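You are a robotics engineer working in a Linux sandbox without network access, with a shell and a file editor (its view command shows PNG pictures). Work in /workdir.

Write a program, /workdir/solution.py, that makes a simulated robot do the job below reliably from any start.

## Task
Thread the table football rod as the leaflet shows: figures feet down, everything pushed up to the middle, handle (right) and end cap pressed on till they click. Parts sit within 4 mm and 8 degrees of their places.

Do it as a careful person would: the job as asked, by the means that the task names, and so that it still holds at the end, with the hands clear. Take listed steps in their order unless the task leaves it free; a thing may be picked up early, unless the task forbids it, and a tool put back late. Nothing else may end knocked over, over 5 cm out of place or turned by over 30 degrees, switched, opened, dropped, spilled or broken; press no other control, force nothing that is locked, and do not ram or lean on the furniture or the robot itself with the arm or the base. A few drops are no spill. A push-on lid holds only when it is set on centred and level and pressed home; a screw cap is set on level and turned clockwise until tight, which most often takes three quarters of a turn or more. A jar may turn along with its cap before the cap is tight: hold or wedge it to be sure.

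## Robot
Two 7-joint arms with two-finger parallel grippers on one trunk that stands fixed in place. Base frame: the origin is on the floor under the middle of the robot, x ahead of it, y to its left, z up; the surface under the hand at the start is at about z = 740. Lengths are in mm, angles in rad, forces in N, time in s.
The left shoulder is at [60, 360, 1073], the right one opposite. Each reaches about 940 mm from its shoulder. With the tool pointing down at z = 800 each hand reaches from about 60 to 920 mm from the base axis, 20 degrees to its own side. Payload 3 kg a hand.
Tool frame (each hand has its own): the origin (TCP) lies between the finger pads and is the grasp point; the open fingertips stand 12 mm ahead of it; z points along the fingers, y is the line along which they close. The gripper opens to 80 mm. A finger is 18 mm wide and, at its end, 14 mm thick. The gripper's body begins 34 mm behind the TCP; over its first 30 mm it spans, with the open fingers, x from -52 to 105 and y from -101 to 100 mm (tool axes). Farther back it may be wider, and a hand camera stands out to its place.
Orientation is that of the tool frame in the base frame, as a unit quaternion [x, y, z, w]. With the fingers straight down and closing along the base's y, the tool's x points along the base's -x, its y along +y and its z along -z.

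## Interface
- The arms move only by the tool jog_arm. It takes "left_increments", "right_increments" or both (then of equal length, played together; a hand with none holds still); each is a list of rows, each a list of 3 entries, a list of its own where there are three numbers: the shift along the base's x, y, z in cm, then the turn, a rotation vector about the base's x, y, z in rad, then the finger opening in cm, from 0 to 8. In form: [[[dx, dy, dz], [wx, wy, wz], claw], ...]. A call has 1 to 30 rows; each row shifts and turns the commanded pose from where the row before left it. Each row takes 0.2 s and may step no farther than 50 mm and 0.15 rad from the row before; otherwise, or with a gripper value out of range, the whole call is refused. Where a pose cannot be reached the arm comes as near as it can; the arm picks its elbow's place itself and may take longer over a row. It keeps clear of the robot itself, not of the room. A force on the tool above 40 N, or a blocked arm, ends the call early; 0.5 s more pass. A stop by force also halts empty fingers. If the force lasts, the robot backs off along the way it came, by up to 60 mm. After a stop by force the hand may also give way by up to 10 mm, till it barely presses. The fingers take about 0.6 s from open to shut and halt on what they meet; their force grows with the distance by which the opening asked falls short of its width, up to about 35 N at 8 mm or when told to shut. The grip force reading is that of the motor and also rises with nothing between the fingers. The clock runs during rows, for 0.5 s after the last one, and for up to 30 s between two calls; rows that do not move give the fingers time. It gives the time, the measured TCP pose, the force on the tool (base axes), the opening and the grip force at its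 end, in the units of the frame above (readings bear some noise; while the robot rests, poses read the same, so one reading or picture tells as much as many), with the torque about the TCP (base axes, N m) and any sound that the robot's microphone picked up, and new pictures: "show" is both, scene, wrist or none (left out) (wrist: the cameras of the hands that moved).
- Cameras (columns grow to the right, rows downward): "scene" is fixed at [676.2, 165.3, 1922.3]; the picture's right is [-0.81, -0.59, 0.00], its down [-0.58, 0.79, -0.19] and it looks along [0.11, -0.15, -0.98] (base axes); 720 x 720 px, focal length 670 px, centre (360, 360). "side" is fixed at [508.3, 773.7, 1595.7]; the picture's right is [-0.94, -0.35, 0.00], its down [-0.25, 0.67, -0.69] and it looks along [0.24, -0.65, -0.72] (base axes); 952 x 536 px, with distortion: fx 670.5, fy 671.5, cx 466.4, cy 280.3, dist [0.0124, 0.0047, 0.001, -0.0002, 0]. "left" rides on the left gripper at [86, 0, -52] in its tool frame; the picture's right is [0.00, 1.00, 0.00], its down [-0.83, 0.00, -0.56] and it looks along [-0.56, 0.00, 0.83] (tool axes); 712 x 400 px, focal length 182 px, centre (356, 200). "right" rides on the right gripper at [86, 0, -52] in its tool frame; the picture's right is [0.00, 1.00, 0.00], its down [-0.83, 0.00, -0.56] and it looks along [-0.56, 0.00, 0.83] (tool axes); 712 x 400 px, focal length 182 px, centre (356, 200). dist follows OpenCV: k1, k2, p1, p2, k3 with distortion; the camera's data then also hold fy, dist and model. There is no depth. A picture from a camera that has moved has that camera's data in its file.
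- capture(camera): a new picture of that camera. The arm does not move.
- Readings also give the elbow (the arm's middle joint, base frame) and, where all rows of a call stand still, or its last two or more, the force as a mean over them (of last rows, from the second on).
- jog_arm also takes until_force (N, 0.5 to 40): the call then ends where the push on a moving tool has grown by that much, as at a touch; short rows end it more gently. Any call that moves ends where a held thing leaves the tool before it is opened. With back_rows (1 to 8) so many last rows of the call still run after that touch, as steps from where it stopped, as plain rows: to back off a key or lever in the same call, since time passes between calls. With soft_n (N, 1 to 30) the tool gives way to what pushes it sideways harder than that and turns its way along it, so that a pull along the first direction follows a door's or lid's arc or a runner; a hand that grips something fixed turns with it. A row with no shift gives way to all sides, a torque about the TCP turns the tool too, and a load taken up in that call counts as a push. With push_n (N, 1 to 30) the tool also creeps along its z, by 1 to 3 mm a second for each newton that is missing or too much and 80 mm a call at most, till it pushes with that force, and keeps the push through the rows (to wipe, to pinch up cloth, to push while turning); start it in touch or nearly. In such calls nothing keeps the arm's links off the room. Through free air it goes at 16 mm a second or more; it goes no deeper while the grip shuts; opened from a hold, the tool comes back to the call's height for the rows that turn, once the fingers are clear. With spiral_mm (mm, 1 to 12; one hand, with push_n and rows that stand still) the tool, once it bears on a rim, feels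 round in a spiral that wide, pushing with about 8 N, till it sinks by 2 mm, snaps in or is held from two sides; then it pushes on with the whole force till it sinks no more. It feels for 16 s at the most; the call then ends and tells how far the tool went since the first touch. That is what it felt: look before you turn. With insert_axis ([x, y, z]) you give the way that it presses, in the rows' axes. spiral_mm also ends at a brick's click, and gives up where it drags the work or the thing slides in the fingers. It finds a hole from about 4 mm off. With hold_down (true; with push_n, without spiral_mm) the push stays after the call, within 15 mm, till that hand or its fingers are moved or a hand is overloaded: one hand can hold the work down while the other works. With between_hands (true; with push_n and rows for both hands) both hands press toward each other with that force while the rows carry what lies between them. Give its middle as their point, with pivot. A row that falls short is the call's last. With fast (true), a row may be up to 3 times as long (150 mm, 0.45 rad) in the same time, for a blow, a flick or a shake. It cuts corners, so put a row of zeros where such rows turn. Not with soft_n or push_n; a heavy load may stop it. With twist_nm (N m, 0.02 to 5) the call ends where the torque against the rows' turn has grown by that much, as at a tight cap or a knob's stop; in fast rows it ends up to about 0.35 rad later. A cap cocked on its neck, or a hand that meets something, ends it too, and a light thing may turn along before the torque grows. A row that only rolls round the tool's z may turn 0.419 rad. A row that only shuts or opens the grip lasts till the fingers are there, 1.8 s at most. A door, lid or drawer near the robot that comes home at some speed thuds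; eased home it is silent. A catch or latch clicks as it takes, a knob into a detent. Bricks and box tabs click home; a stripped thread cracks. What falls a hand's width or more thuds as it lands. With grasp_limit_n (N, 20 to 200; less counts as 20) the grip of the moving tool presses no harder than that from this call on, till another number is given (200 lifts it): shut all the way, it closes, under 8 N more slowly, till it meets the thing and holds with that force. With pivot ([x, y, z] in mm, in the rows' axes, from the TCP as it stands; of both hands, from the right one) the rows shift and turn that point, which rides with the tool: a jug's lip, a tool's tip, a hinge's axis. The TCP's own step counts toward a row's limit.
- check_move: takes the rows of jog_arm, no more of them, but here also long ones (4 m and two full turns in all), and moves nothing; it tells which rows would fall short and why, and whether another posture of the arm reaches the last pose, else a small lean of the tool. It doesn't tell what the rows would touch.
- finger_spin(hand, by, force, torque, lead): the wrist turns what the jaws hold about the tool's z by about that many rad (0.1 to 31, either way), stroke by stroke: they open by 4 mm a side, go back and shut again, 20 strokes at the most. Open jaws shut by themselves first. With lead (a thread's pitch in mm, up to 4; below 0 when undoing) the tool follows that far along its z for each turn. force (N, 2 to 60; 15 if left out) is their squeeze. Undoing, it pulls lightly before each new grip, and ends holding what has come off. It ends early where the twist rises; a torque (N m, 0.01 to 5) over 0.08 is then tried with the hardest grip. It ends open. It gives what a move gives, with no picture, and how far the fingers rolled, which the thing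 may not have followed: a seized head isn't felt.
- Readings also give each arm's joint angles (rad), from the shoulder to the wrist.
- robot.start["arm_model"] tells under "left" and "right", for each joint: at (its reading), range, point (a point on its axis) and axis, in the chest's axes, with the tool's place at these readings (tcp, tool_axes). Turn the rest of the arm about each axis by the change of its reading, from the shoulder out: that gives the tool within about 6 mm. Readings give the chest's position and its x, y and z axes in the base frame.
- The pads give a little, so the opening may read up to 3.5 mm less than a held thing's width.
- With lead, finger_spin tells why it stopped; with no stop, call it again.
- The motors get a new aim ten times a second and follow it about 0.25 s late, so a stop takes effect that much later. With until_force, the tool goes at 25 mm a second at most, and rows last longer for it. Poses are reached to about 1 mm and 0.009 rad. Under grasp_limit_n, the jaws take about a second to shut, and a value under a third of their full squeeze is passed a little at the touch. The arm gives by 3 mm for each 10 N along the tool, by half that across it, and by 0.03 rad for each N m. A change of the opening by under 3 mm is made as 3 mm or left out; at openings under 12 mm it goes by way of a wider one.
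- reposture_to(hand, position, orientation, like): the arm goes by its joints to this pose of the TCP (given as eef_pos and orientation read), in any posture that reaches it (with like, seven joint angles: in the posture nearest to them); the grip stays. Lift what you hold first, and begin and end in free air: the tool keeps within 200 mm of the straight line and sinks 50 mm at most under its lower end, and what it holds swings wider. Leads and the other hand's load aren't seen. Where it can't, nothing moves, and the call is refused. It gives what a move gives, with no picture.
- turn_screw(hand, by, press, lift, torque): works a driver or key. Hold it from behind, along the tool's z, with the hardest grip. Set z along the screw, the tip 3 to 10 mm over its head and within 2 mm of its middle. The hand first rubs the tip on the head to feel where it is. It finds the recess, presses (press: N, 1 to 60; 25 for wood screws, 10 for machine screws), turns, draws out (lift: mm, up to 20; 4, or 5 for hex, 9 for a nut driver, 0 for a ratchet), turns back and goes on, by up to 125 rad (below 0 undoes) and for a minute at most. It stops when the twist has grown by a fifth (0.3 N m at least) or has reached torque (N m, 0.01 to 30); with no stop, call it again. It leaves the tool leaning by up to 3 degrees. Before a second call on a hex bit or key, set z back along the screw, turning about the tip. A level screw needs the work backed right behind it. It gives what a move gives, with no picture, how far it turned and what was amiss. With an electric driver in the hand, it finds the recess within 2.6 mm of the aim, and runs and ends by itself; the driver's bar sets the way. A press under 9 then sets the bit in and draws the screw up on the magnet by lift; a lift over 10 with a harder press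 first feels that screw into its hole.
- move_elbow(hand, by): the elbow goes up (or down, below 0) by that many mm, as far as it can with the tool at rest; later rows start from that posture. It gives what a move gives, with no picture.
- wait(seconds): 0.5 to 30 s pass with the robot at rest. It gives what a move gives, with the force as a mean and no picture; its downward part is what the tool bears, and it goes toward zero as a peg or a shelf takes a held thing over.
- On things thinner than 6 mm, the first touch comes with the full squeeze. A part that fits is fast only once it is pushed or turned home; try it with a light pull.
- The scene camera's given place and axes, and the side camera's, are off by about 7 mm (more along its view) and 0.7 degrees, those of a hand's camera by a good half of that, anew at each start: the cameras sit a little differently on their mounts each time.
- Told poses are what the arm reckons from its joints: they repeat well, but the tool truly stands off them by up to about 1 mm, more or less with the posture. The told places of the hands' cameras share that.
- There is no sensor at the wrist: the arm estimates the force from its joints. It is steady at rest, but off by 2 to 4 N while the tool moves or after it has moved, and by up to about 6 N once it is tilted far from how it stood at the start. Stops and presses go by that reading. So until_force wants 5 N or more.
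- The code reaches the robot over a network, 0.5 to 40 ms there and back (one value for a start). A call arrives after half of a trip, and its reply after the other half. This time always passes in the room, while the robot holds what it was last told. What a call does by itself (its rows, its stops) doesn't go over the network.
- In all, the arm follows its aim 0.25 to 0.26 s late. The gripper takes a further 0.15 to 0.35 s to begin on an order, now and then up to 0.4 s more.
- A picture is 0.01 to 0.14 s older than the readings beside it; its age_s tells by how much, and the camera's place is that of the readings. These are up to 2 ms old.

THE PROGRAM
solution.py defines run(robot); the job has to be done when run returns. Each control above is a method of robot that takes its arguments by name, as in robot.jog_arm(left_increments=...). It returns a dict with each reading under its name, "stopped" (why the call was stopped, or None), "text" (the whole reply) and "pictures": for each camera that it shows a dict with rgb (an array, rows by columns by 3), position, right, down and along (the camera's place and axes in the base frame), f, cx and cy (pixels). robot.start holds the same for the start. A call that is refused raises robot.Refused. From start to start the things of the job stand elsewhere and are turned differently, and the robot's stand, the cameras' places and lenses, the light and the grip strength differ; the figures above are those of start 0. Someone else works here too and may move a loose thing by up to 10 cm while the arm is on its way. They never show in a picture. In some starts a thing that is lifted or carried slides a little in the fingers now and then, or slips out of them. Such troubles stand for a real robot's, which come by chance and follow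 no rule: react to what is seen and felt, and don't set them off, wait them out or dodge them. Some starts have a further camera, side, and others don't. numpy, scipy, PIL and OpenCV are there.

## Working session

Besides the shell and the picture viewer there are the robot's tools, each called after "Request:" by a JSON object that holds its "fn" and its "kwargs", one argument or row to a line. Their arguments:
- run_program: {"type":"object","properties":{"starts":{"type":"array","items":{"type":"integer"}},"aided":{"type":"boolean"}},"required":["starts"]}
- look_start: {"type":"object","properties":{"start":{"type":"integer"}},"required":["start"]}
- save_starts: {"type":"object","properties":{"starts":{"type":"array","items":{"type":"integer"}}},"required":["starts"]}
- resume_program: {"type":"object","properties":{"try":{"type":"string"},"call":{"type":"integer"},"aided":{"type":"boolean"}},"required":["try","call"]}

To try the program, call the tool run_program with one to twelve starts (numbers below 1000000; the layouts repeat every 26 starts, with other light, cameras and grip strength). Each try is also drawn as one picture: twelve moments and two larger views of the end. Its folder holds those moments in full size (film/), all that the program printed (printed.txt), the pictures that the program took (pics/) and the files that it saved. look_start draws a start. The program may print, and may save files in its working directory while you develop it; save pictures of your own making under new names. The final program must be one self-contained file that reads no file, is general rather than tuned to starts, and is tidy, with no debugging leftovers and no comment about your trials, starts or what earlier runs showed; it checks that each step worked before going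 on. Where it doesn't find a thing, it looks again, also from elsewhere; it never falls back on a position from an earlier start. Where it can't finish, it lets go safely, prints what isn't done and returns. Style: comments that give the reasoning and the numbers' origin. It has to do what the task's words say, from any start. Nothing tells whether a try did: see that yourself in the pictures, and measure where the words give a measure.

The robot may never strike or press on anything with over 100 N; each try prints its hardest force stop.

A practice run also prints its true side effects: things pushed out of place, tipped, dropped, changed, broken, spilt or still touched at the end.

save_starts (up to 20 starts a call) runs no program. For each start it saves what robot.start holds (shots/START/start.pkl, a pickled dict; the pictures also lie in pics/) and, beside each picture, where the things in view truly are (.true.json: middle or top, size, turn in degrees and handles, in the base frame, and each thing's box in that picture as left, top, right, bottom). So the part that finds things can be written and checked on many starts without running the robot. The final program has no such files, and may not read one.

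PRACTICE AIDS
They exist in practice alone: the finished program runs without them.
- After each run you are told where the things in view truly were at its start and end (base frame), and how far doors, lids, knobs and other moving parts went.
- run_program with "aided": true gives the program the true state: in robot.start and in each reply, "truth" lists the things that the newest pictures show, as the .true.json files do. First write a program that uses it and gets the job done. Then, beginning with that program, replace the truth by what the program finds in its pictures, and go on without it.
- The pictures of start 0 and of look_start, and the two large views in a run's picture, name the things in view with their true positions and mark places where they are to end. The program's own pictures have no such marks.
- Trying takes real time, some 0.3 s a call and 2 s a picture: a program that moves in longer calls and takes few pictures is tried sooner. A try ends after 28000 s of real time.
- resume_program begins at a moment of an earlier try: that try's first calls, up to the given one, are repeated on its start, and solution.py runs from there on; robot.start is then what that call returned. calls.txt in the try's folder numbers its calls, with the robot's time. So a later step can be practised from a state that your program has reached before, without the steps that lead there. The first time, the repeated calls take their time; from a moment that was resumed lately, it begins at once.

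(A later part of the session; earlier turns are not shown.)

```bash
cd /workdir; cat src/p5_job.py | head -420
```

```text
# ---------------------------------------------------------------- the job

HIGH = TABLE + 310      # the hand is clear of everything here, the leaflets too
HAND_ROOM = 126         # from the rod to a part to be taken: half the hand, a bearing's radius, play


class Half:
    """One hand, with its board and its half of the rod. Outward is +1 on the left, -1 on the right."""

    def __init__(self, robot, room, side, outward, last):
        self.hand, self.room, self.outward = Hand(robot, side), room, outward
        self.parked = Pose(np.array([450, outward * 420, HIGH]), WIDE)
        self.rod = None         # at the rod's middle, x along this half
        self.board = self.board_home = None
        # The part in the fingers, the grip that took it, and its pose in the tool's frame.
        self.held = self.grip = self.in_hand = None
        self.seating = SAME     # the axes that it is to have in the rod's frame
        self.reach = {}         # what the arm has said so far about poses
        self.parts, seat = [], COLLAR
        points = [grid(*[np.linspace(-half, half, int(half / 3)) for half in BOARD_HALF], [0])]
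        for kind, along, across in ORDER + [(last, *LAST_CRADLE)]:
            cradle = resting_poses(kind)[0].shifted([along, -outward * across, 0])
            self.parts.append(Part(kind, cradle, ROD_HALF - DEPTH[kind.name] if kind is last else seat))
            points.append(cloud(cradle_shape(kind)) + level(cradle.at))
            seat += kind.length
        self.board_cloud = np.vstack(points)
        room.halves.append(self)

    # ------------------------------------------------------------ getting about

    def gap(self, tool, points, sag=0):
        """The least distance to the points from the hand in this pose, or its load, which may sag."""
        gaps = [clearance(tool, hand_boxes(max(self.hand.opening, self.hand.width)), points)]
        if self.held:
            load, boxes = tool.times(self.in_hand), [(s.min(0), s.max(0)) for s in self.held.kind.shape]
            gaps += [clearance(load.shifted(-drop * UP), boxes, points) for drop in {0, sag}]
        return min(gaps)

    def free(self, ways, margin):
        """Those of the ways that keep the margin all along."""
        points = self.room.obstacles()
        return (way for way in ways if all(
            self.gap(pose, points) > margin
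            for first, second in zip(way, way[1:]) for pose in first.steps_to(second, 8, 3.5)))

    @staticmethod
    def across(first, last):
        """From one pose to another within the wrist's range: upright, and if need be by way of WIDE."""
        ends = [Pose(pose.at, turn_onto(pose.axes[:, 2], -UP) @ pose.axes) for pose in (first, last)]
        turned = abs(heading(ends[0].axes) - heading(ends[1].axes))
        way = [first, last]
        if turned > 20:
            way[1:1] = [end for end, pose in zip(ends, way) if pose.axes[2, 2] > -.75]
        if turned > 150:
            way.insert(1 + (first.axes[2, 2] > -.75), Pose((first.at + last.at) / 2, WIDE))
        return way

    def route(self, goal):
        """The lowest way to the pose that is clear and in reach, or None: up, across, down."""
        start, points = self.hand.aim, self.room.obstacles()
        margin = np.clip(min(self.gap(start, points), self.gap(goal, points)) - 1, 0, 8)

        def crossing(lead, height, tail):
            return [*lead, *self.across(lead[-1].at_height(height), tail[0].at_height(height)), *tail]

        def ways():
            low, high = sorted([start.at[2], goal.at[2]])
            lower = np.arange(high, low - 1, -30)       # far out, the arm reaches better low down
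            higher = np.arange(max(high + 15, TABLE + 130), HIGH + 1, 20)
            for height in chain(lower, higher):
                yield crossing([start], height, [goal])
                # Under the rod, the hand has to go in and out from the robot's side.
                for aside in 40, 90:
                    yield crossing([start, start.shifted(-aside * X)], height, [goal])
                    yield crossing([start], height, [goal.shifted(-aside * X), goal])

        clear = self.free(ways(), margin)
        # With none, the hand stands nearer to something than it should, and has to leave upward.
        first = list(islice(clear, 1)) or self.free([crossing([start], HIGH, [goal])[1:]], 0)
        for way in chain(first, clear):
            if self.hand.reaches(*way, slack=10):
                return [pose for before, pose in zip([start, *way], way) if not pose.near(before, .1, .1)]
        return None

    def travel(self, goal, opening=None):
        hand = self.hand
        if opening is not None:
            hand.opening = opening
        way = self.route(goal)
        if way is None:
            # A joint may have run into its stop. High over the table the arm can unwind.
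            upward = self.route(hand.aim.shifted(-90 * X).at_height(HIGH))
            if upward is not None:
                hand.move(*upward)
                hand.reposture(self.parked)
                way = self.route(goal)
        if way is None:
            raise Trouble('there is no way for the arm')
        hand.move(*way or [goal], step=30 if self.held else 40, rest=1)
        self.arrive(goal)

    def arrive(self, goal):
        self.hand.settle()
        if np.linalg.norm(self.hand.pose.at - goal.at) > 12:
            raise Trouble('the arm did not get there')

    def carry(self, goal):
        """Take the held part to the rod's tip so that it has little to fall, and nothing to hit.

        It goes as low as there is room, down the free lane of the board. It crosses to the rod
        only beyond the tip, since the hand could not get at a part that lay under the rod.
        """
        hand, start, room = self.hand, self.hand.aim, self.room
        along, lane = self.rod.local(start.at)[:2]
        if room.support(start.at) > TABLE and any(part.state == 'cradle' for part in self.parts):
            lane = self.rod.local(self.board.place(self.board.local(start.at) * X))[1]
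        beyond = max(self.rod.local(goal.at)[0], ROD_HALF + 70)
        first = Pose(self.rod.place([along, lane, 0]), start.axes)
        corner = Pose(self.rod.place([beyond, lane, 0]), goal.axes)
        last = Pose(self.rod.place([beyond, self.outward * 55, 0]), goal.axes)
        corners = [pose.at_height(0) for pose in (start, *self.across(first, corner), last, goal)]
        poses = [pose for begin, end in zip(corners, corners[1:])
                 for pose in (begin, *begin.steps_to(end, 30, 7.5))]

        # A long part can slide or droop by 40 mm between the pads before it leaves them.
        points, sag = room.obstacles(), 40 * (self.held.kind is FIGURE or self.held.kind.length > 50)
        heights = [next((height for height in np.arange(TABLE + 20, HIGH, 6)
                         if self.gap(pose.at_height(height), points, sag) > 8), HIGH) for pose in poses]
        heights[0], heights[-1] = max(heights[0], start.at[2] + 12), max(heights[-1], goal.at[2])
        # Be up a row before a thing and a row after it, and climb 35 mm a row at most.
        rows = np.arange(len(poses))
        heights = (heights - 35 * np.maximum(abs(rows - rows[:, None]) - 1, 0)).max(1)
        ways = ([pose.at_height(height + extra) for pose, height in zip(poses, heights)] + [goal]
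                for extra in (0, 10, 25))
        way = next(self.free(ways, 3), None)
        if way and hand.reaches(*way[::3], goal, slack=10):
            lifted = start.shifted(8 * UP)      # out of the cradle
            hand.move(lifted, *lifted.steps_to(way[0], 30, 8), *way, step=48, corner=0)
            self.arrive(goal)
        else:
            self.travel(goal)

    def park(self):
        self.travel(self.parked)

    def overview(self, x, y, height):
        self.travel(Pose(np.array([x, y, TABLE + height]), WIDE), 80)
        return self.hand.look()

    # ------------------------------------------------------------ the rod

    def survey_room(self):
        """Find the stand, the rod and both boards from high over the table."""
        room = self.room
        for x, y in (700, 0), (720, 120), (680, -120), (740, -40), (640, 60):
            view = self.overview(x, y, 310)
            stand = find_stand(view)
            rod = stand and find_rod(view, stand)
            if rod:
                room.rod, room.stand = rod, rod.at_height(TABLE)
                for half in room.halves:
                    half.rod = Pose(rod.at, upright(half.outward * rod.axes[:, 0]))
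                    half.set_board(find_board(view, half.rod))
                return
        raise Trouble('the rod was not found')

    def find_dish(self, view):
        """The dish is as brown as the table, so it is known by the white ball in it."""
        room = self.room
        self.hide_known(view)
        for _, [ball] in sightings(view, BALL, room, [Pose(BALL_HEIGHT * UP, SAME)]):
            if self.off_rod(ball.at) > 0 and room.support(ball.at) == TABLE and looks_right(view, BALL, ball):
                room.dish = Pose(ball.at, SAME).at_height(TABLE)
                return

    def hide_known(self, view):
        """Blank the fingers and the known things in a picture that has just been taken."""
        fingers = [box(*zip(low, high)) for low, high in hand_boxes(self.hand.width)[3:]]
        view.hide([self.hand.pose.place(solid) for solid in fingers] + self.room.solids())

    def over_rod(self, distance, height=0):
        return Pose(self.rod.place([distance, 0, height]), self.rod.axes @ FLIP)

    def off_rod(self, point):
        """How far the point lies from the rod, on the robot's side."""
        return self.outward * self.rod.local(point)[1]

    def feel_rod(self):
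        """Measure this half of the rod by touch, which also takes out this arm's own errors."""
        hand, points = self.hand, []
        for distance in 240, 375:
            self.travel(self.over_rod(distance, 55), 50)
            if hand.touch(self.over_rod(distance, 0), 8):
                raise Trouble('something lies on the rod')
            hand.grip(0, grasp_limit_n=20)      # the arm gives way until the rod is between the pads
            if abs(hand.width - 2 * ROD_RADIUS) > 2:
                raise Trouble('the rod is not where it was seen')
            points.append(hand.pose.at)
            hand.relax()
            hand.grip(40)
            hand.move(hand.aim.back(45))
        along = upright(points[1] - points[0])
        self.rod = Pose(level(points[1]) - 375 * along[:, 0] + self.rod.at[2] * UP, along)

        hand.grip(0, grasp_limit_n=200)
        if not hand.touch(self.over_rod(375, 8), 5):
            raise Trouble('the top of the rod was not felt')
        self.rod = self.rod.at_height(hand.pose.at[2] - TIPS - ROD_RADIUS)
        hand.move(self.over_rod(375, 40))
        self.travel(self.over_rod(ROD_HALF + PAD + 25, -2))
        if not hand.touch(self.over_rod(ROD_HALF + PAD - 20, -2), 5):
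            raise Trouble("the rod's tip was not felt")
        self.rod = self.rod.shifted((self.rod.local(hand.pose.at)[0] - PAD - ROD_HALF) * along[:, 0])
        hand.move(self.over_rod(ROD_HALF + PAD + 20, 20))
        self.room.rod = Pose(self.rod.at, upright(self.outward * along[:, 0]))

    # ------------------------------------------------------------ the board

    def set_board(self, board):
        if board:
            self.board = board
            for part in self.parts:
                if part.state == 'cradle':
                    part.pose = board.times(part.cradle)

    def survey_board(self):
        middle = self.board.at if self.board else self.rod.place([220, 0, 0]) - 140 * X
        for back, aside, height in (25, 0, 210), (0, 80, 260), (50, -80, 300):
            view = self.overview(middle[0] - back, middle[1] + aside, height)
            board = find_board(view, self.rod)
            if board:
                self.set_board(board)
                self.board_home = self.board_home or board
                return view
        raise Trouble('the board was not found')

    def drag_board(self, goal):
        """Press the open fingertips on the lane between the cradles, and slide the board along."""
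        hand, board = self.hand, self.board
        goal = goal.shifted(7 * unit(goal.at - board.at))   # the arm lags the pull by this much
        press = Pose(np.array([-10, 7 * self.outward, TIPS]), downward(self.outward * Y, 6))
        self.travel(board.times(press).shifted(30 * UP), 80)
        if not hand.touch(board.times(press).shifted(-8 * UP), 6):
            raise Trouble('the board was not felt')
        start, end = hand.aim, goal.times(press).at_height(hand.aim.at[2])
        with suppress(Jolt):    # it has to be one call of at most 30 rows, for the press to last
            hand.move(end, step=max(6, np.linalg.norm(end.at - start.at) / 25),
                      turning=max(1.4, degrees_between(start.axes, end.axes) / 25), wait=4, push_n=24)
        hand.settle()
        hand.move(hand.aim.shifted(45 * UP), step=15, rest=2)
        hand.settle()
        self.set_board(goal)

    def draw_board_out(self):
        """Draw the board from under the rod, until the hand fits between its parts and the rod.

        Returns the last view of the board.
        """
        # The board turns only in part with the fingers, so each further pull draws it out more.
        for spare in 14, 19, 24, 29:
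            view = self.survey_board()
            way = LAST_CRADLE[1] + HAND_ROOM + spare - self.off_rod(self.board.at)
            cradles = [part.pose.at for part in self.parts if part.state == 'cradle']
            if way > -25 and all(self.off_rod(point) > HAND_ROOM + 2 for point in cradles):
                return view
            self.drag_board(Pose(self.board.at + way * self.outward * self.rod.axes[:, 1], self.rod.axes))
        raise Trouble('the board does not come out from under the rod')

    def put_board_back(self):
        """Push the board back to its place, with the open fingertips at its near edge."""
        hand = self.hand
        near_side = self.outward * Y
        edge = Pose((BOARD_HALF[1] + PAD) * near_side + (TIPS - 5.5) * UP, downward(near_side))
        for _ in range(4):
            self.survey_board()
            board, home = self.board, self.board_home
            if board.near(home, 25, 15):    # half of what would count as out of place
                return
            start, end = board.times(edge), board.towards(home, .93).times(edge)
            behind = start.shifted(10 * start.axes[:, 0])
            self.travel(behind.back(30), 80)
            if hand.touch(behind, 6):
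                hand.move(hand.aim.back(1.5))
            for pose in start, end:
                if hand.touch(pose.at_height(hand.aim.at[2]), 15):      # sliding takes about 4 N
                    break
            hand.move(hand.aim.shifted(6 * hand.aim.axes[:, 0]).back(35))
        raise Trouble('the board is not back in its place')

    # ------------------------------------------------------------ looking for a part

    def look_down_on(self, kind, point, nearer=0, aside=0):
        """A close picture of a part at the point, from this much nearer the robot and aside, or None."""
        hand, points = self.hand, self.room.obstacles()
        # The picture ends 14 degrees behind the camera's plumb line, and must hold the whole part.
        nearer += .375 * np.ptp(np.vstack(kind.shape), axis=0).max()
        # The fingers have to pass over a figure that has landed on its feet.
        lowest = 185 if kind is FIGURE else 130
        for farther, height in (0, 130), (0, 165), (40, 165), (0, 200), (60, 200), (120, 200):
            height = max(height, lowest)
            camera = level(point) + [-nearer - farther, aside, TABLE + height]
            tool = Pose(camera - WIDE @ hand.mount, WIDE)
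            # The rod must not stand between the camera and the point.
            past_rod = camera + (point - camera) * (height - ROD_HEIGHT) / height
            hidden = abs(self.off_rod(past_rod)) < 18 and self.rod.local(past_rod)[0] < ROD_HALF + 10
            if not hidden and clearance(tool, hand_boxes(80), points) > 10 and self.in_reach(tool):
                self.travel(tool, 80)
                view = hand.look()
                self.hide_known(view)
                return view
        return None

    def search_table(self, part, view):
        """Look closely at what may be the part in the view. True if it was."""
        kind, room, ways = part.kind, self.room, resting_poses(part.kind)
        self.hide_known(view)
        for score, (seen, *_) in sightings(view, kind, room, ways)[:3]:
            above = score > .3 and self.look_down_on(kind, seen.place(middle_of(kind)))
            near = [poses for _, poses in (sightings(above, kind, room, ways) if above else [])
                    if np.linalg.norm(level(poses[0].at - seen.at)) < 60]
            if not near:
                continue
            middle, guesses = near[0][0].place(middle_of(kind)), near[0]
            if kind.name in DEPTH:
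                # Its ends look much alike, but a part that has hardly moved has not turned round.
                guesses = [guess for guess in guesses if guess.axes[:, 0] @ part.pose.axes[:, 0] > .7
                           and np.linalg.norm(level(guess.at - part.pose.at)) < .6 * kind.length] or guesses
            sideways = [self.look_down_on(kind, middle, 35, aside) for aside in (80, -80)]
            views = [above, *filter(None, sideways)]
            pose, top = fit_loose(views, kind, guesses)
            if np.mean([looks_right(view, kind, pose) for view in views]) >= .5:
                self.set_found(part, pose)
                part.views = [above]
                return True
        return False

    def set_found(self, part, pose):
        """Note where a part lies: loose, or just as it should in its cradle."""
        cradle = self.board.times(part.cradle)
        lined_up = pose.axes[:, 0] @ cradle.axes[:, 0]
        if part.kind.name not in DEPTH:
            lined_up = abs(lined_up)
        if part.kind is FIGURE:
            lined_up = min(lined_up, pose.axes[2, 2])
        if np.linalg.norm(pose.at - cradle.at) < 6 and lined_up > .98:
            part.state, part.pose = 'cradle', Pose(level(pose.at) + cradle.at[2] * UP, cradle.axes)
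        else:
            part.state, part.pose = 'loose', pose

    def on_rod(self, kind, distance, seating=SAME):
        """The pose of a part on the rod with its inner face this far from the middle."""
        return self.rod.times(Pose((distance + kind.length / 2) * X, seating))

    def distance(self, part):
        return self.rod.local(part.pose.at)[0] - part.kind.length / 2

    def see_on_rod(self, part, near):
        """Look for the part along the rod from above this distance. True if it is there."""
        kind = part.kind
        spot = self.over_rod(min(near + kind.length / 2, ROD_HALF + 10), HOVER)
        if np.linalg.norm(self.hand.pose.at - spot.at) > 55:
            self.travel(spot, 50)
        view = self.hand.look()

        def pose(change):
            return self.on_rod(kind, change[0], turn(X, change[1]))

        def score(change):
            total, area = view.cover(kind.shape, pose(change), kind.colour)
            return view.outline(kind.shape, pose(change)) + .3 * total / area

        outermost = ROD_HALF - min(kind.length / 2, 15)
        distances = np.arange(max(part.seat - 2, near - 90), min(near + 60, outermost), 2)
        start = max(grid(distances, (-24, -12, 0, 12, 24) if kind is FIGURE else (0,)), key=score)
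        change, top = climb(score, (1, 4 if kind is FIGURE else 0), start)
        if top < .45:
            return False
        self.set_on_rod(part, *change)
        return True

    def set_on_rod(self, part, distance, swing=0):
        """Note the part's place on the rod, and that of those which it has pushed along."""
        part.state, part.pose = 'rod', self.on_rod(part.kind, distance, turn(X, swing))
        for earlier in self.parts[:self.parts.index(part)][::-1]:
            distance = max(min(self.distance(earlier), distance - earlier.kind.length), earlier.seat)
            earlier.pose = self.on_rod(earlier.kind, distance)

    def search(self, part):
        """Find a part that is not where it should be: on the rod, the board or the table."""
        near = np.clip(self.distance(part), part.seat, ROD_HALF - part.kind.length / 2)
        if part.on_tip and self.see_on_rod(part, near):
            return
        if self.search_table(part, self.draw_board_out()):
            return
        for along, aside, height in [(470, 130, 230), (200, 120, 260), (500, 50, 260),
                                     (0, 150, 260), (-300, 150, 300)]:
            x, y = self.rod.place([along, self.outward * aside, 0])[:2]
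            if self.in_reach(Pose(np.array([x, y, TABLE + height]), WIDE)):
                if self.search_table(part, self.overview(x, y, height)):
                    return
        if not any(self.see_on_rod(part, near) for near in np.arange(ROD_HALF - 60, part.seat, -120)):
            raise Stuck(f'the {part.kind.name} is not to be found')

    # ------------------------------------------------------------ taking and putting down

    def usual_grip(self, part):
        """From above, camera outward, the fingertips 2.5 mm over the cradles' 4 mm rails."""
        kind = part.kind
        point = part.pose.place(kind.hold * X)
        height = point[2] + 4 if kind is FIGURE else BOARD_TOP + 6.5 + TIPS
        return Grip(Pose(point, downward(part.pose.axes[:, 0])).at_height(height), part.pose,
                    kind.width, kind.width + 16, 0)

    @staticmethod
    def first_distance(kind):
        """From here on a part stays on the rod by itself, and a finger finds the rod under it."""
        return ROD_HALF - DEPTH[kind.name] + 3 if kind.name in DEPTH else ROD_HALF - kind.length / 2 - 20
```

```bash
cd /workdir; sed -n 421,860p src/p5_job.py
```

```text
    def first_stage(self, kind, in_hand, seating):
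        """The tool's poses before the rod's tip, and with the part just far enough on to stay."""
        return [self.on_rod(kind, distance, seating).times(in_hand.inverse())
                for distance in (ROD_HALF + GAP, self.first_distance(kind))]

    def in_reach(self, pose):
        """Whether the arm gets to the pose from a neutral one. Near poses share their answer."""
        key = (*np.round(pose.at / 8), *np.round(pose.axes.ravel() * 15))
        if key not in self.reach:
            neutral = Pose(self.rod.place([300, self.outward * 170, 100]), WIDE)
            self.reach[key] = abs(heading(pose.axes)) < 130 and self.hand.reaches(neutral, pose)
        return self.reach[key]

    def can_approach(self, tool):
        return self.in_reach(tool) and self.in_reach(tool.back(HOVER))

    def threading_grip(self, part, pose):
        """The easiest grip on the part in this pose that can also thread it: (grip, seating) or None."""
        kind, options = part.kind, []
        points, own = self.room.obstacles(without=part), pose.place(part.cloud)
        for grip in grips(part, pose):
            in_hand = grip.tool.inverse().times(grip.part)
            if abs(in_hand.axes[1, 0]) < .1 or kind is FIGURE:      # no pad covers the bore
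                for cost, axes in seatings(kind, in_hand, self.outward):
                    swing = degrees_between(self.rod.axes @ axes, grip.part.axes)
                    options.append((grip.cost + cost + swing / 15, grip, axes))
        known = {}
        for _, grip, seating in sorted(options, key=lambda option: option[0]):
            if id(grip) not in known:
                known[id(grip)] = fitted(grip, points, own)
            grip = known[id(grip)]
            if grip:
                stage = self.first_stage(kind, grip.tool.inverse().times(grip.part), seating)
                if (all(clearance(tool, hand_boxes(grip.opening), points) > 0 for tool in stage)
                        and all(map(self.in_reach, stage)) and self.can_approach(grip.tool)):
                    return grip, seating
        return None

    def plan(self, part):
        """How to take a loose part: (grip, seating, None), or (grip, None, a better place for it)."""
        direct = self.threading_grip(part, part.pose)
        if direct:
            return (*direct, None)
        points, own = self.room.obstacles(without=part), part.pose.place(part.cloud)
        options = (fitted(grip, points, own) for grip in sorted(grips(part, part.pose), key=lambda g: g.cost))
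        options = list(islice((grip for grip in options if grip and self.can_approach(grip.tool)), 5))
        moving = options and self.way_to_move(part, part.pose, options)
        if not moving:
            raise Stuck(f'the {part.kind.name} lies where the hand cannot take it')
        return moving[0], None, moving[1]

    def way_to_move(self, part, pose, options):
        """One of the grips, and a place that it gets the part to and from where that can be threaded."""
        points = self.room.obstacles(without=part)
        for place in islice(self.better_places(part, pose), 60):
            for grip in options:
                tool, boxes = place.times(grip.part.inverse()).times(grip.tool), hand_boxes(grip.opening)
                if (all(clearance(tool.back(way), boxes, points) > 0 for way in (0, 25, HOVER))
                        and self.in_reach(tool)):
                    if self.threading_grip(part, place):
                        return grip, place
                    break
        return None

    def better_places(self, part, pose):
        """Level poses for a part that lies much like this: its cradle, then free spots on the table."""
        kind, cradle, bore = part.kind, self.board.times(part.cradle), pose.axes[:, 0]
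        ups = pose.axes.T if kind is FIGURE else [bore, unit(UP - bore[2] * bore + 1e-9)]
        up = max([*ups, *np.negative(ups)], key=lambda axis: axis[2])
        axes = turn_onto(up, UP) @ pose.axes
        facing = upright(min(axes.T[[0, 2]], key=lambda axis: abs(axis[2])))
        # A figure's socket is too tight to be hit, and it would topple off the rim.
        if abs(axes[2, 0]) < .5 and kind is not FIGURE:
            for degrees in 0, 180:
                yield Pose(cradle.at, turn(UP, degrees) @ cradle.axes @ upright(axes[:, 0]).T @ axes)
        points = self.room.obstacles(without=part)
        height = TABLE - (np.vstack(kind.shape) @ axes[2]).min()
        spots = self.rod.place(grid(np.arange(-40, 561, 30), self.outward * np.arange(70, 220, 30), [0]))
        # Near ones first, but well away from the rod, which hinders the hand.
        for spot in sorted(spots, key=lambda s: np.linalg.norm(level(s - pose.at)) - 1.5 * self.off_rod(s)):
            for degrees in range(0, 360, 45):
                place = Pose(spot, turn(UP, degrees) @ facing.T @ axes).at_height(height)
                own = place.place(np.vstack(kind.shape))
                near = points[np.linalg.norm(points - place.at, axis=1) < 120]
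                if self.room.on_table(own, 35).all() and (cdist(own, near) > 25).all():
                    yield place

    def take(self, part, grip):
        """Look at the part from just behind the grip, correct that, and close on the part."""
        hand, kind = self.hand, part.kind
        part.tried.append(grip.tool)
        self.travel(grip.tool.back(HOVER), grip.opening)
        view = hand.look()
        if part.state == 'cradle':
            pose = fit_resting([view], kind, part.pose, (2, 2, 0))
        else:
            turns = kind is FIGURE or abs(part.pose.axes[2, 0]) < .98
            pose = fit_resting([view, *part.views], kind, part.pose, (2, 2, 4 * turns))
        if np.linalg.norm(pose.at - part.pose.at) > 8 or not looks_right(view, kind, pose):
            if not part.views:
                raise Trouble(f'the {kind.name} is not where it was')
            pose = part.pose    # it has just been seen from three sides, and the fingers will tell
        change = pose.times(part.pose.inverse())
        tool = change.times(grip.tool).at_height(grip.tool.at[2])
        grip = grip._replace(tool=tool, part=change.times(grip.part))
        part.pose = pose
        hand.move(grip.tool.back(30), step=20)
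        # Round a flat washer the fingertips feel for the support, to get all of its rim.
        if hand.touch(grip.tool.shifted(-5 * UP * lies_flat(kind, pose)), 8):
            if hand.pose.at[2] > grip.tool.at[2] + 4:
                raise Trouble(f'the fingers met something over the {kind.name}')
            hand.move(hand.pose.shifted(.5 * UP))
        self.close(part, grip)

    def close(self, part, grip):
        hand, kind = self.hand, part.kind
        self.grip, part.on_tip = grip, False
        # The full squeeze would flatten the rubber bumper's bore.
        hand.grip(0, grasp_limit_n=20 if kind is BUMPER else 200)
        # The pads give by up to 3.5 mm. A lying figure may stay askew in them till it is lifted.
        if not -5 < hand.width - grip.width < (4.5 if kind is FIGURE else 2.5):
            raise Trouble(f'the fingers missed the {kind.name}')
        # The pads have brought the part to their middle and into line with them.
        self.held, part.on_tip = part, part.state == 'rod'
        planned = grip.tool.inverse().times(grip.part)
        self.in_hand = planned.shifted(-grip.tool.local(hand.pose.at) * [1, 0, 1])
        hand.relax()
        if part.state != 'rod':
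            part.state = 'held'
            # A figure's hub reads over 25 across, and 24 from end to end.
            if kind is FIGURE and grip.width == FIGURE.width and hand.width < 24.6:
                self.in_hand = self.in_hand.times(Pose(0 * X, turn(UP, 90)))
                raise Trouble('the pads cover the bore')

    def lift(self):
        """Off the support, then back the way that the hand came."""
        raised, points = self.hand.aim.shifted(3 * UP), self.room.obstacles()
        clear = all(self.gap(raised.back(30).shifted(rise * UP), points) > 2 for rise in (0, 15, 30))
        self.hand.move(raised, raised.back(30 if clear else HOVER), step=10)

    def put_down(self, place):
        """Set the held part down, feeling round for the cradle's opening if it stops on the rim."""
        hand, part = self.hand, self.held
        tool = place.times(self.in_hand.inverse())
        self.travel(tool.back(40))
        for index, shift in enumerate([0 * X, 3 * X, -3 * X, 3 * Y, -3 * Y, 0 * X]):
            if index:
                hand.move(hand.aim.shifted(3 * UP), tool.shifted(shift).at_height(hand.aim.at[2] + 3))
            hand.touch(tool.shifted(shift - 2 * UP), 6)
            if hand.pose.at[2] < tool.at[2] + 5:
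                break
        self.let_go()
        part.state, part.pose, part.on_tip = 'lost', place, False

    def let_go(self):
        hand = self.hand
        hand.relax()
        if self.grip:
            hand.grip(max(self.grip.opening, hand.width + 8))
        self.held = self.grip = None
        hand.move(hand.aim.back(HOVER), step=25, rest=1)
        hand.settle()

    # ------------------------------------------------------------ on the rod

    def carrying(self, distance):
        """The tool's pose that has the held part on the rod's axis at this distance."""
        return self.on_rod(self.held.kind, distance, self.seating).times(self.in_hand.inverse())

    def lean_for(self, part, in_hand):
        """A seating for the usual grip. Near the rod's middle the hand must lean towards the robot."""
        for lean in (0,) if part.kind is FIGURE else (0, 20, 35):
            seating = turn(X, -self.outward * lean)
            if self.hand.reaches(*[self.on_rod(part.kind, distance, seating).times(in_hand.inverse())
                                   for distance in (ROD_HALF, part.seat - 30)]):
                return seating
        return SAME

    def load_moved(self):
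        """A figure is heavy and long enough to slide or turn between the pads: look how it sits."""
        hand = self.hand
        if self.held.kind is not FIGURE:
            return False
        view, before = hand.look(), hand.pose.times(self.in_hand)
        pose = fit_held_figure(view, hand.pose, before)
        if pose.near(before, 5, 5) or not looks_right(view, FIGURE, pose):
            return False
        self.in_hand = hand.pose.inverse().times(pose)
        return True

    def thread(self, part):
        """Bring the part on to the rod's tip, feeling round for the bore if it does not go.

        Returns whether it still sits in the fingers as it was taken.
        """
        hand, kind = self.hand, part.kind
        self.carry(self.carrying(ROD_HALF + GAP))
        moved = self.load_moved()
        if moved:
            if self.in_hand.local(PAD_MIDDLE * UP)[2] > FIGURE.width / 2:
                raise Trouble('the figure hangs by its round head, and would swing and jam')
            hand.move(hand.aim.shifted(15 * self.rod.axes[:, 0]))
            hand.move(self.carrying(ROD_HALF + 20), step=15, rest=1)
            hand.settle()
        part.on_tip = True
        depth = min(20, DEPTH.get(kind.name, 30) - 10)
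        # The rod has to part the squeezed rubber, which takes more force.
        force = 25 if kind is BUMPER else 12
        hand.clicked = False
        # The chamfers catch about 2.5 mm. A part slides between the pads, mostly downward.
        along, pads = self.rod.axes[:, 0], hand.aim.axes[:, 1]
        upward = UP if abs(pads @ along) > .7 else unit(np.cross(along, pads))
        upward = upward * np.sign(upward[2] + 1e-6)
        for lift, aside in [(z, 0) for z in (0, 3, -3, 6, -6, 9)] + list(grid((0, 4, -4), (3.5, -3.5))):
            shift = lift * upward + aside * np.cross(along, upward)
            if lift or aside:
                hand.move(self.carrying(ROD_HALF + 5).shifted(shift), step=8)
            hand.touch(self.carrying(ROD_HALF - depth).shifted(shift), force, step=5)
            got = (self.carrying(ROD_HALF).at - hand.pose.at) @ self.rod.axes[:, 0]
            if got > 7:
                break
            hand.move(self.carrying(ROD_HALF + 5).shifted(shift), step=8)
        else:
            hand.move(self.carrying(ROD_HALF + 20))
            if kind.name in DEPTH:      # then it has its closed end to the rod
                self.in_hand = self.in_hand.times(Pose(0 * X, turn(UP, 180)))
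            raise Trouble(f'the {kind.name} does not go on the rod')
        # The rod now tells where the part sits in the fingers.
        hand.relax()
        self.in_hand = Pose(hand.pose.local(self.on_rod(kind, ROD_HALF - got).at), self.in_hand.axes)
        return not moved and got > depth - 3

    def bring(self, part):
        """Get a part from the board or the table on to the rod, or else to a better place."""
        usual = part.state == 'cradle'
        if usual:
            if self.off_rod(part.pose.at) < HAND_ROOM:
                self.draw_board_out()
            grip, place = self.usual_grip(part), None
            self.seating = self.lean_for(part, grip.tool.inverse().times(grip.part))
        else:
            grip, self.seating, place = self.plan(part)
        self.take(part, grip)
        if not usual:
            self.lift()
        if place:
            self.put_down(place)
        elif self.thread(part) and usual:
            self.set_on_rod(part, self.held_distance())
        else:
            self.leave_on_tip(part)

    def leave_on_tip(self, part):
        """This grip would foul the rod farther on: slide the part just far enough to take it anew."""
        hand = self.hand
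        # A part that is askew in the fingers binds, till the hand gives way and the rod has turned it.
        for _ in range(3):
            with suppress(Jolt):
                hand.move(self.carrying(self.first_distance(part.kind)), step=2, rest=1, soft_n=5)
            hand.settle()
            distance = self.held_distance()
            self.in_hand = Pose(hand.pose.local(self.on_rod(part.kind, distance).at), self.in_hand.axes)
            if distance < self.first_distance(part.kind) + 8:
                self.set_on_rod(part, distance)
                self.let_go()
                part.state = 'lost'
                return
        hand.move(self.carrying(ROD_HALF + 20), step=4, soft_n=5)
        hand.settle()
        raise Trouble(f'the {part.kind.name} binds on the rod')

    def held_distance(self):
        return self.rod.local(self.hand.pose.place(self.in_hand.at))[0] - self.held.kind.length / 2

    def take_on_rod(self, part):
        hand, kind = self.hand, part.kind
        in_hand = Pose(np.array([-kind.hold, 0, PAD_MIDDLE]), FLIP)
        self.seating = self.lean_for(part, in_hand)
        pose = self.on_rod(kind, self.distance(part), self.seating)
        grip = Grip(pose.times(in_hand.inverse()), pose, kind.width, kind.width + 16, 0)
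        self.travel(grip.tool.back(HOVER), grip.opening)
        if hand.touch(grip.tool, 8) and hand.pose.at[2] > grip.tool.at[2] + 3:
            raise Trouble(f'the fingers met something over the {kind.name}')
        self.close(part, grip)
        self.in_hand = Pose(hand.pose.local(pose.at), FLIP)

    def goal(self, part):
        """Where the hand leaves a part on the rod.

        The next part pushes a figure the last stretch, over which it swings into hanging plumb.
        This also spares the arm the reach to the middle with the hand upright.
        """
        return max(part.seat + 35, 200) if part.kind is FIGURE else part.seat

    def push_home(self, part):
        """Slide the held part inward until it rests on the one before it."""
        hand, goal = self.hand, self.goal(part)
        if part.kind is FIGURE:
            hand.move(self.carrying(min(goal, self.held_distance())), step=10)
            return
        if self.held_distance() > goal + 10:
            hand.move(self.carrying(goal + 10), step=10)
        for force in 8, 16:
            hand.touch(self.carrying(goal - 6), force)
            if self.held_distance() < goal + 2.5:
                break

    def press_on(self, part):
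        """Press the handle or cap on until it clicks.

        The arm gives 1.6 N a mm, so its aim goes up to 24 mm beyond, for just under 40 N.
        """
        hand = self.hand
        hand.touch(self.carrying(part.seat), 12)
        for beyond in 0, 5, 10, 14, 17, 20, 22, 24:
            if hand.clicked:
                return
            hand.move(self.carrying(part.seat - beyond), step=2.5, rest=1)

    def finish(self, part):
        """Take a part that is on the rod to its place, let go, and look whether it is there."""
        if not self.held:
            self.take_on_rod(part)
        closed = part.kind.name in DEPTH
        (self.press_on if closed else self.push_home)(part)
        felt = self.held_distance()
        self.set_on_rod(part, felt)
        self.let_go()
        if not self.see_on_rod(part, felt):
            raise Trouble(f'the {part.kind.name} is not on the rod')
        # Touch is good to 1 mm and the picture to 2.5; a figure's place is not final yet.
        errors = np.array([felt, self.distance(part)]) - self.goal(part)
        allowed = (15, 15) if part.kind is FIGURE else (2.5, 4.5)
        if (errors < allowed).all() and (self.hand.clicked or not closed):
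            part.state = 'home'

    def break_off(self, part):
        """After a failed step: get the hand empty and clear, and count the part as lost."""
        hand = self.hand
        if self.held:
            part.pose = hand.pose.times(self.in_hand)
        if part.state == 'held' and hand.width > self.grip.width / 3:
            part.state = 'lost'     # if putting it down fails as well, the fingers just open
            self.load_moved()
            grip = self.grip._replace(part=self.grip.tool.times(self.in_hand))
            moving = self.way_to_move(part, Pose(part.pose.at, grip.part.axes), [grip])
            if hand.pose.at[2] < grip.tool.at[2] + 10:
                self.lift()
            self.put_down(moving[1] if moving else grip.part)
        else:
            self.let_go()
        part.state = 'lost'

    def fit(self, part):
        steps = {'lost': self.search, 'cradle': self.bring, 'loose': self.bring, 'rod': self.finish}
        failed = False
        for _ in range(40):
            if part.state == 'home':
                return
            try:
                (self.break_off if failed else steps[part.state])(part)
                failed = False
            except Stuck:
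                raise
            except Trouble as trouble:
                failed = True
        raise Stuck(f'the {part.kind.name} would not go to its place')

    def set_plumb(self, part):
        """Friction can keep a figure some 7 degrees askew. Pads that close on its head right it."""
        hand, head = self.hand, self.on_rod(FIGURE, part.seat).place((HEAD + 3) * UP)
        tools = [Pose(head, self.rod.axes @ turn(X, -self.outward * lean) @ FLIP).back(PAD_MIDDLE)
                 for lean in (0, 12, 22, 32)]
        tool = next(filter(self.can_approach, tools), tools[-1])
        for opening in 45, 70:
            self.travel(tool.back(HOVER), opening)
            if not hand.touch(tool, 8):
                hand.grip(0, grasp_limit_n=20)
            pinched = -5 < hand.width - HEAD_WIDTH < 1
            hand.grip(opening)
            hand.move(tool.back(HOVER))
            if pinched:
                return
        raise Trouble('a figure does not hang feet down')

    def prepare(self):
        """Make room for the hand and measure the rod. After a mishap, look at everything anew."""
        for again in False, True, True:
            try:
                if again:
                    self.hand.grip(50)
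                    self.let_go()
                    self.survey_room()
                self.find_dish(self.survey_board())
                self.draw_board_out()
                return self.feel_rod()
            except Trouble as trouble:
                reason = trouble
        raise reason

    def assemble(self):
        self.prepare()
        for part in self.parts:
            self.fit(part)
        for part in self.parts:
            if part.kind is FIGURE:
                self.set_plumb(part)

    def work(self):
        """Do this half and tidy up, whatever happens. Returns what is left undone."""
        undone = []
        for step in self.assemble, self.put_board_back, self.park:
            try:
                step()
            except Trouble as trouble:
                undone.append(f'{self.hand.side} half: {trouble}')
                with suppress(Trouble):
                    self.break_off(self.held) if self.held else self.let_go()
        missing = [part.kind.name for part in self.parts if part.state != 'home']
        return undone + [f'not on the {self.hand.side} half: {", ".join(missing)}'] * bool(missing)


def run(robot):
    room = Room()
    right, left = Half(robot, room, 'right', -1, HANDLE), Half(robot, room, 'left', 1, CAP)
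    try:
        left.park()
        right.survey_room()
    except Trouble as trouble:
        print(f'Nothing is done: {trouble}.')
        return
    undone = right.work() + left.work()
    print('Not done: ' + '; '.join(undone) + '.' if undone else 'The rod is threaded.')
```

```bash
cd /workdir; cat src/p3_hand.py src/p4_grips.py
```

```text
# ---------------------------------------------------------------- moving

TIPS = 12.4     # fingertips ahead of the TCP
PAD = 9         # half a finger's width


def hand_boxes(opening, spare=5):
    """The hand as boxes (low corner, high corner) in the tool's frame.

    All but the fingers are made larger by spare, since they must never touch anything.
    """
    gap = opening / 2
    boxes = [((-26, -100, -120), (26, 100, -34)),       # body
             ((-52, -22, -95), (105, 22, -34)),         # camera and its counterpart
             ((-55, -55, -255), (55, 55, -130))]        # wrist
    boxes = [(np.subtract(low, spare), np.add(high, spare)) for low, high in boxes]
    for side in -1, 1:
        for thick, front, rear in (14, TIPS, -8), (26, -8, -34):
            ys = sorted([side * gap, side * (gap + thick)])
            boxes.append(((-PAD, ys[0], rear), (PAD, ys[1], front)))
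    return boxes


class Hand:
    """One arm with its gripper and camera."""

    def __init__(self, robot, side):
        self.robot, self.side = robot, side
        self.casts = [camera_cast(robot.start['pictures'][side])]
        self.mount = None
        self.clicked = False
        self.first_posture = robot.start[side + '_joint angles']
        self.read(robot.start)
        self.aim, self.opening = self.pose, self.width      # what the arm was last told

    def read(self, reply):
        axes = Rotation.from_quat(reply[self.side + '_orientation']).as_matrix()
        self.pose = Pose(np.array(reply[self.side + '_eef_pos']), axes)
        self.force = np.array(reply[self.side + '_contact_force'])
        self.width = reply[self.side + '_gripper_width']
        self.clicked |= any(word in str(reply.get('heard')) for word in ('snap', 'click'))

    def rows(self, poses):
        claw = float(np.clip(self.opening / 10, 0, 8))
        return {self.side + '_increments': [
            [list((end.at - start.at) / 10), list(turn_between(start.axes, end.axes)), claw]
            for start, end in zip(poses, poses[1:])]}

    def move(self, *way, step=40, turning=8, wait=0, corner=1, rest=0, **options):
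        """Go through the poses in straight lines. True if until_force ended the move.

        A row goes step mm and turning degrees at most. Wait, corner and rest count the still rows
        at the start, at each pose on the way (the lagging arm would cut it) and at the end.
        """
        poses = [self.aim] * (1 + wait)
        for index, goal in enumerate(way, 1):
            poses += poses[-1].steps_to(goal, step, turning)
            poses += [goal] * (rest if index == len(way) else corner)
        for first in range(0, len(poses) - 1, 30):
            batch = poses[first:first + 31]
            try:
                reply = self.robot.jog_arm(**self.rows(batch), **options)
            except self.robot.Refused as refusal:
                raise Trouble(f'a move was refused: {refusal}') from refusal
            self.read(reply)
            stopped, short = reply['stopped'], re.search(r'out of reach.*?row (\d+)', reply['text'])
            if stopped and 'as much as was asked' in stopped:
                # The arm's aim is then on the line, as far on as the tool got.
                shift = batch[-1].at - batch[0].at
                share = (self.pose.at - batch[0].at) @ shift / max(shift @ shift, 1e-6)
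                self.aim = batch[0].towards(batch[-1], share)
                return True
            self.aim = self.pose if stopped or short else batch[-1]
            if stopped:
                raise (Jolt if 'passed its limit' in stopped else Trouble)(stopped)
            if short:
                # A row that falls short ends the call. After a near miss the move goes on.
                missed, *others = poses[first + int(short[1]):]
                if not self.pose.near(missed, 12, 6):
                    raise Trouble('the arm does not reach there')
                return self.move(*others, step=step, turning=turning, corner=0, **options)
        return False

    def touch(self, goal, force, step=4):
        """Go towards the pose until something stays in the way. True if something did.

        The force estimate jumps now and then, so a stop counts when a second try gets no farther.
        """
        last = None
        for _ in range(12):
            with suppress(Jolt):
                if not self.move(goal, step=step, until_force=force):
                    return False
            if last is not None and np.linalg.norm(self.pose.at - last) < 1:
                break
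            last = self.pose.at
        return True

    def grip(self, opening, **options):
        self.opening = opening
        try:
            self.move(self.aim, rest=2, **options)
        except Jolt:    # which halts the fingers too
            self.move(self.aim, rest=2, **options)

    def settle(self):
        """At rest in free air: count further moves from where the tool really is."""
        self.aim = self.pose

    def relax(self):
        """In contact: aim at where the tool really is, so that it stops pushing."""
        self.move(self.pose, step=5)

    def reaches(self, *way, slack=0):
        """Whether the arm can follow the poses, with its fingers or wrist at most slack mm off."""
        try:
            text = self.robot.check_move(**self.rows([self.aim, *way]))['text']
        except self.robot.Refused:
            return False
        errors = re.findall(r'short by ([\d.]+) mm and ([\d.]+) rad', text)
        worst = max([float(mm) + 150 * float(rad) for mm, rad in errors], default=np.inf)
        return 'short' not in text or worst < slack

    def reposture(self, pose):
        """Go to the pose by the joints, into a posture like the one that the arm began in."""
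        try:
            self.read(self.robot.reposture_to(
                hand=self.side, position=list(pose.at), like=self.first_posture,
                orientation=list(Rotation.from_matrix(pose.axes).as_quat())))
        except self.robot.Refused as refusal:
            raise Trouble('the arm cannot change its posture') from refusal
        self.settle()

    def look(self):
        """A picture from the hand at rest. The first must be taken with the fingers open and empty."""
        picture = self.robot.capture(camera=self.side)['pictures'][self.side]
        if self.mount is None:
            self.mount = camera_mount(picture, self.pose, self.width)
        self.casts.append(camera_cast(picture))
        return View(picture, self.pose.place(self.mount), np.median(self.casts, axis=0))


# ---------------------------------------------------------------- what is where

def cloud(shape):
    """Points about 6 mm apart that fill the shape."""
    points = []
    for solid in shape:
        inner = grid(*[np.linspace(low, high, 2 * int((high - low) / 12) + 3)
                       for low, high in zip(solid.min(0), solid.max(0))])
        faces = ConvexHull(solid).equations
        points += [solid, inner[(inner @ faces[:, :3].T + faces[:, 3] < .3).all(1)]]
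    return np.vstack(points)


def clearance(tool, boxes, points):
    """The least distance from boxes that ride on the tool to the points or to the table."""
    lows, highs = np.array(boxes, float).transpose(1, 0, 2)
    up = tool.axes[2]
    least = tool.at[2] + np.minimum(lows * up, highs * up).sum(1).min() - TABLE
    local = tool.local(points)
    local = local[((local > lows.min(0) - 30) & (local < highs.max(0) + 30)).all(1)][:, None]
    if len(local):
        gaps = np.maximum(np.maximum(lows - local, local - highs), 0)
        least = min(least, np.sqrt((gaps ** 2).sum(2).min()))
    return least


class Part:
    """Its state is 'cradle', 'loose' (lying elsewhere), 'lost', 'held', 'rod' or 'home'."""

    def __init__(self, kind, cradle, seat):
        self.kind = kind
        self.cradle = cradle        # its pose on the board
        self.seat = seat            # distance of its inner face from the rod's middle when home
        self.state, self.pose = 'cradle', None
        self.views = []             # the picture from above that it was last found in
        self.tried = []             # the tool's poses in all grips on it so far
        self.on_tip = False         # whether, if lost, it may be on the rod
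        self.cloud = cloud(kind.shape)


class Room:
    """All that the hands have to keep clear of."""

    def __init__(self):
        self.stand = self.rod = self.dish = None
        self.halves = []
        self.rod_shape = [lathe((-ROD_HALF, ROD_RADIUS), (ROD_HALF, ROD_RADIUS)),
                          lathe((-COLLAR, 11), (COLLAR, 11))]
        self.clouds = [cloud(shape) for shape in (self.rod_shape, STAND, DISH)]

    def parts(self, without=None):
        """The parts whose place is known, outside the hands."""
        return [part for half in self.halves for part in half.parts
                if part.pose and part.state not in ('held', 'lost') and part is not without]

    def obstacles(self, without=None):
        points = [np.zeros((0, 3))]
        points += [pose.place(own)
                   for pose, own in zip((self.rod, self.stand, self.dish), self.clouds) if pose]
        points += [half.board.place(half.board_cloud) for half in self.halves if half.board]
        points += [part.pose.place(part.cloud) for part in self.parts(without)]
        if self.rod:
            # The leaflets lean back at 52 degrees, from 55 mm behind the rod or behind a stray part.
            foot = max([55] + [20 - self.rod.local(part.pose.at)[1] for part in self.parts()])
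            points.append(self.stand.place(grid(np.arange(-600, 600, 10), np.arange(0, 280, 10))
                                           @ [X, [0, -.62, .79]] - foot * Y))
        return np.vstack(points)

    def solids(self, without=None):
        """The known things that could be taken for a part in a picture."""
        ball = self.dish and self.dish.shifted(BALL_HEIGHT * UP)
        things = [(self.rod, self.rod_shape), (self.stand, STAND), (ball, BALL.shape)]
        things += [(part.pose, part.kind.shape) for part in self.parts(without)]
        return [pose.place(solid) for pose, shape in things if pose for solid in shape]

    def on_table(self, points, margin=0):
        """Whether points lie over the table, up to where the arms' reach ends behind the rod."""
        along, near = np.moveaxis(self.rod.local(points), -1, 0)[:2]
        return (abs(along) < TABLE_HALF - margin) & (near < TABLE_EDGE - margin) & (near > -120)

    def support(self, point):
        """The height of the table or board under the point."""
        boards = [half.board for half in self.halves if half.board]
        return BOARD_TOP if any((abs(b.local(point)[:2]) < BOARD_HALF).all() for b in boards) else TABLE


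# ---------------------------------------------------------------- ways to take a part

WIDE = downward(-X)     # the camera on the robot's side of the hand sees the table's whole width
HOVER = 62              # from this far behind its grip a part is seen well ahead of the fingers
GAP = 10                # between a carried part and the rod's tip
FLIP = np.diag([1., -1, -1])
PAD_MIDDLE = 4.5        # ahead of the TCP

# The tool's pose, the part's pose once the pads have lined it up, the width between the pads,
# the opening to come with, and a cost: the degrees by which it all strays from an easy grip.
Grip = namedtuple('Grip', 'tool part width opening cost')


def heading(axes):
    """Degrees by which the wrist is turned from WIDE. It turns about 130 either way."""
    return np.degrees(np.arctan2(axes[0, 1], axes[1, 1]))


def holds(kind, pose):
    """Where pads can close on a resting part: (point, normal of the two faces, width, cost)."""
    bore = pose.axes[:, 0]
    across = [unit(np.cross(UP, bore))] if abs(bore[2]) < .98 else [
        unit(np.cross(turn(UP, degrees) @ X, bore)) for degrees in range(0, 180, 15)]
    if kind is FIGURE:
        # By hub or chest from front and back, or by its sides far enough from the bore to pass the rod.
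        front = pose.axes[:, 1]
        places = [(0 * UP, front, 26, 0), (-22 * UP, front, 20, 15),
                  (-25 * UP, bore, 22, 0), (-46 * UP, bore, 17, 25)]
    elif abs(bore[2]) > .7:         # standing on an end: near the top
        top = np.sign(bore[2]) * (kind.hold if kind is BEARING else max(kind.length / 2 - 9, 0))
        places = [(top * X, normal, kind.width, 0) for normal in across]
    elif kind.length > 50:
        places = [(along * X, *across, kind.width, abs(along - kind.hold) / 4)
                  for along in (-35, -15, 0, 15, 35)]
    else:                           # across, or else by its ends, or else from rim to rim
        alongs = {kind.hold, -kind.hold} if kind is BEARING else [kind.hold]
        places = [(along * X, *across, kind.width, 0) for along in alongs] + [(0 * X, bore, kind.length, 10)]
        for degrees in 22, 45, 68, -22, -45, -68:
            span = abs(turn(UP, degrees)[0, :2]) @ [kind.width, kind.length]
            places.append((0 * X, turn(UP, degrees) @ across[0], span, 35))
    return [(pose.place(point), side * normal, width, cost + 40 * abs(normal[2]))
            for point, normal, width, cost in places for side in (1, -1) if abs(normal[2]) < .72]


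def lies_flat(kind, pose):
    """A washer on its face, which leaves the pads only its 5 mm rim."""
    return kind is WASHER and abs(pose.axes[2, 0]) > .7


def grips(part, pose):
    """All grips on the part resting in this pose, with level pads and the part in their middle."""
    kind = part.kind
    pitch_cost = 2 if lies_flat(kind, pose) else .5
    for point, normal, width, cost in holds(kind, pose):
        # A part that is longer than the pads are wide may be taken askew, and they turn it.
        long = kind.length > 2 * PAD + 20 and abs(pose.axes[2, 0]) < .7 and width == kind.width
        for skew in (0, -20, 20, -40, 40) if long or kind is FIGURE else (0,):
            closing, angle = turn(UP, skew) @ unit(level(normal)), np.radians(abs(skew))
            lined_up = pose.swung(point, turn_onto(normal, closing))
            opening = width / np.cos(angle) + 2 * PAD * np.tan(angle) + 14 * abs(normal[2])
            for pitch, play in grid((0, 12, 18, 24, -12, -22, -32, -40), (16, 9)):
                tool = Pose(point, downward(np.cross(UP, closing), pitch)).back(PAD_MIDDLE)
                wrist = abs(heading(tool.axes))
                # A grip that has been tried on this spot has failed, so others come first.
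                tries = sum(tool.near(other, 12, 9) for other in part.tried)
                if wrist < 130:
                    strain = pitch_cost * abs(pitch) + 1.5 * abs(skew) + 16 - play + wrist / 30
                    yield Grip(tool, lined_up, width, opening + play, cost + strain + 30 * tries)


def fitted(grip, points, own):
    """The grip with the fingers as deep as there is room, or None.

    Own are the part's points, which only the rest of the hand has to keep clear of.
    """
    boxes, down = hand_boxes(grip.opening, 1.5), -grip.tool.axes[2]
    # From the pads' middle to the lowest place of their front edge.
    lowest = np.array([np.clip(down[0] * 25, -PAD, PAD), 0, TIPS - PAD_MIDDLE])
    for share, margin in (0, 1.5), (.3, 1.5), (.5, 1.5), (.7, 1), (.87, 0):
        tool = grip.tool.shifted(grip.tool.axes @ lowest * -share)
        if clearance(tool, boxes, points) > margin and clearance(tool, boxes[:3], own) > 0:
            gaps = [clearance(tool.back(way), boxes, points) for way in (12, 25, 35, 45, HOVER)]
            return grip._replace(tool=tool) if min(gaps) > 1.5 and gaps[-1] > 6 else None
    return None


def seatings(kind, in_hand, outward):
    """How a held part may be turned on the rod, as (cost, its axes in the rod's frame).

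    The hand must come from above or from beyond the tip, never from the rod's side of the part.
    """
    for flip in [SAME] if kind.name in DEPTH else [SAME, turn(UP, 180)]:
        tool = flip @ in_hand.axes.T
        back = -tool[:, 2]
        pitch = np.degrees(np.arcsin(np.clip(back[0], -1, 1)))
        # A hand that lies along the rod has its camera on top instead of its wrist.
        top = tool[:, 0] if pitch > 80 else back
        if pitch > -25:
            for lean in 0, 20, 35, 50:
                axes = turn(X, np.degrees(np.arctan2(top[1], top[2])) - outward * lean) @ flip
                camera_inward = (axes @ in_hand.axes.T)[0, 0] < -.1 and pitch < 80
                if kind is not FIGURE or axes[2, 2] > -.75:     # feet up, it would not swing down
                    yield abs(pitch) / 2 + lean / 3 + 25 * camera_inward, axes
```

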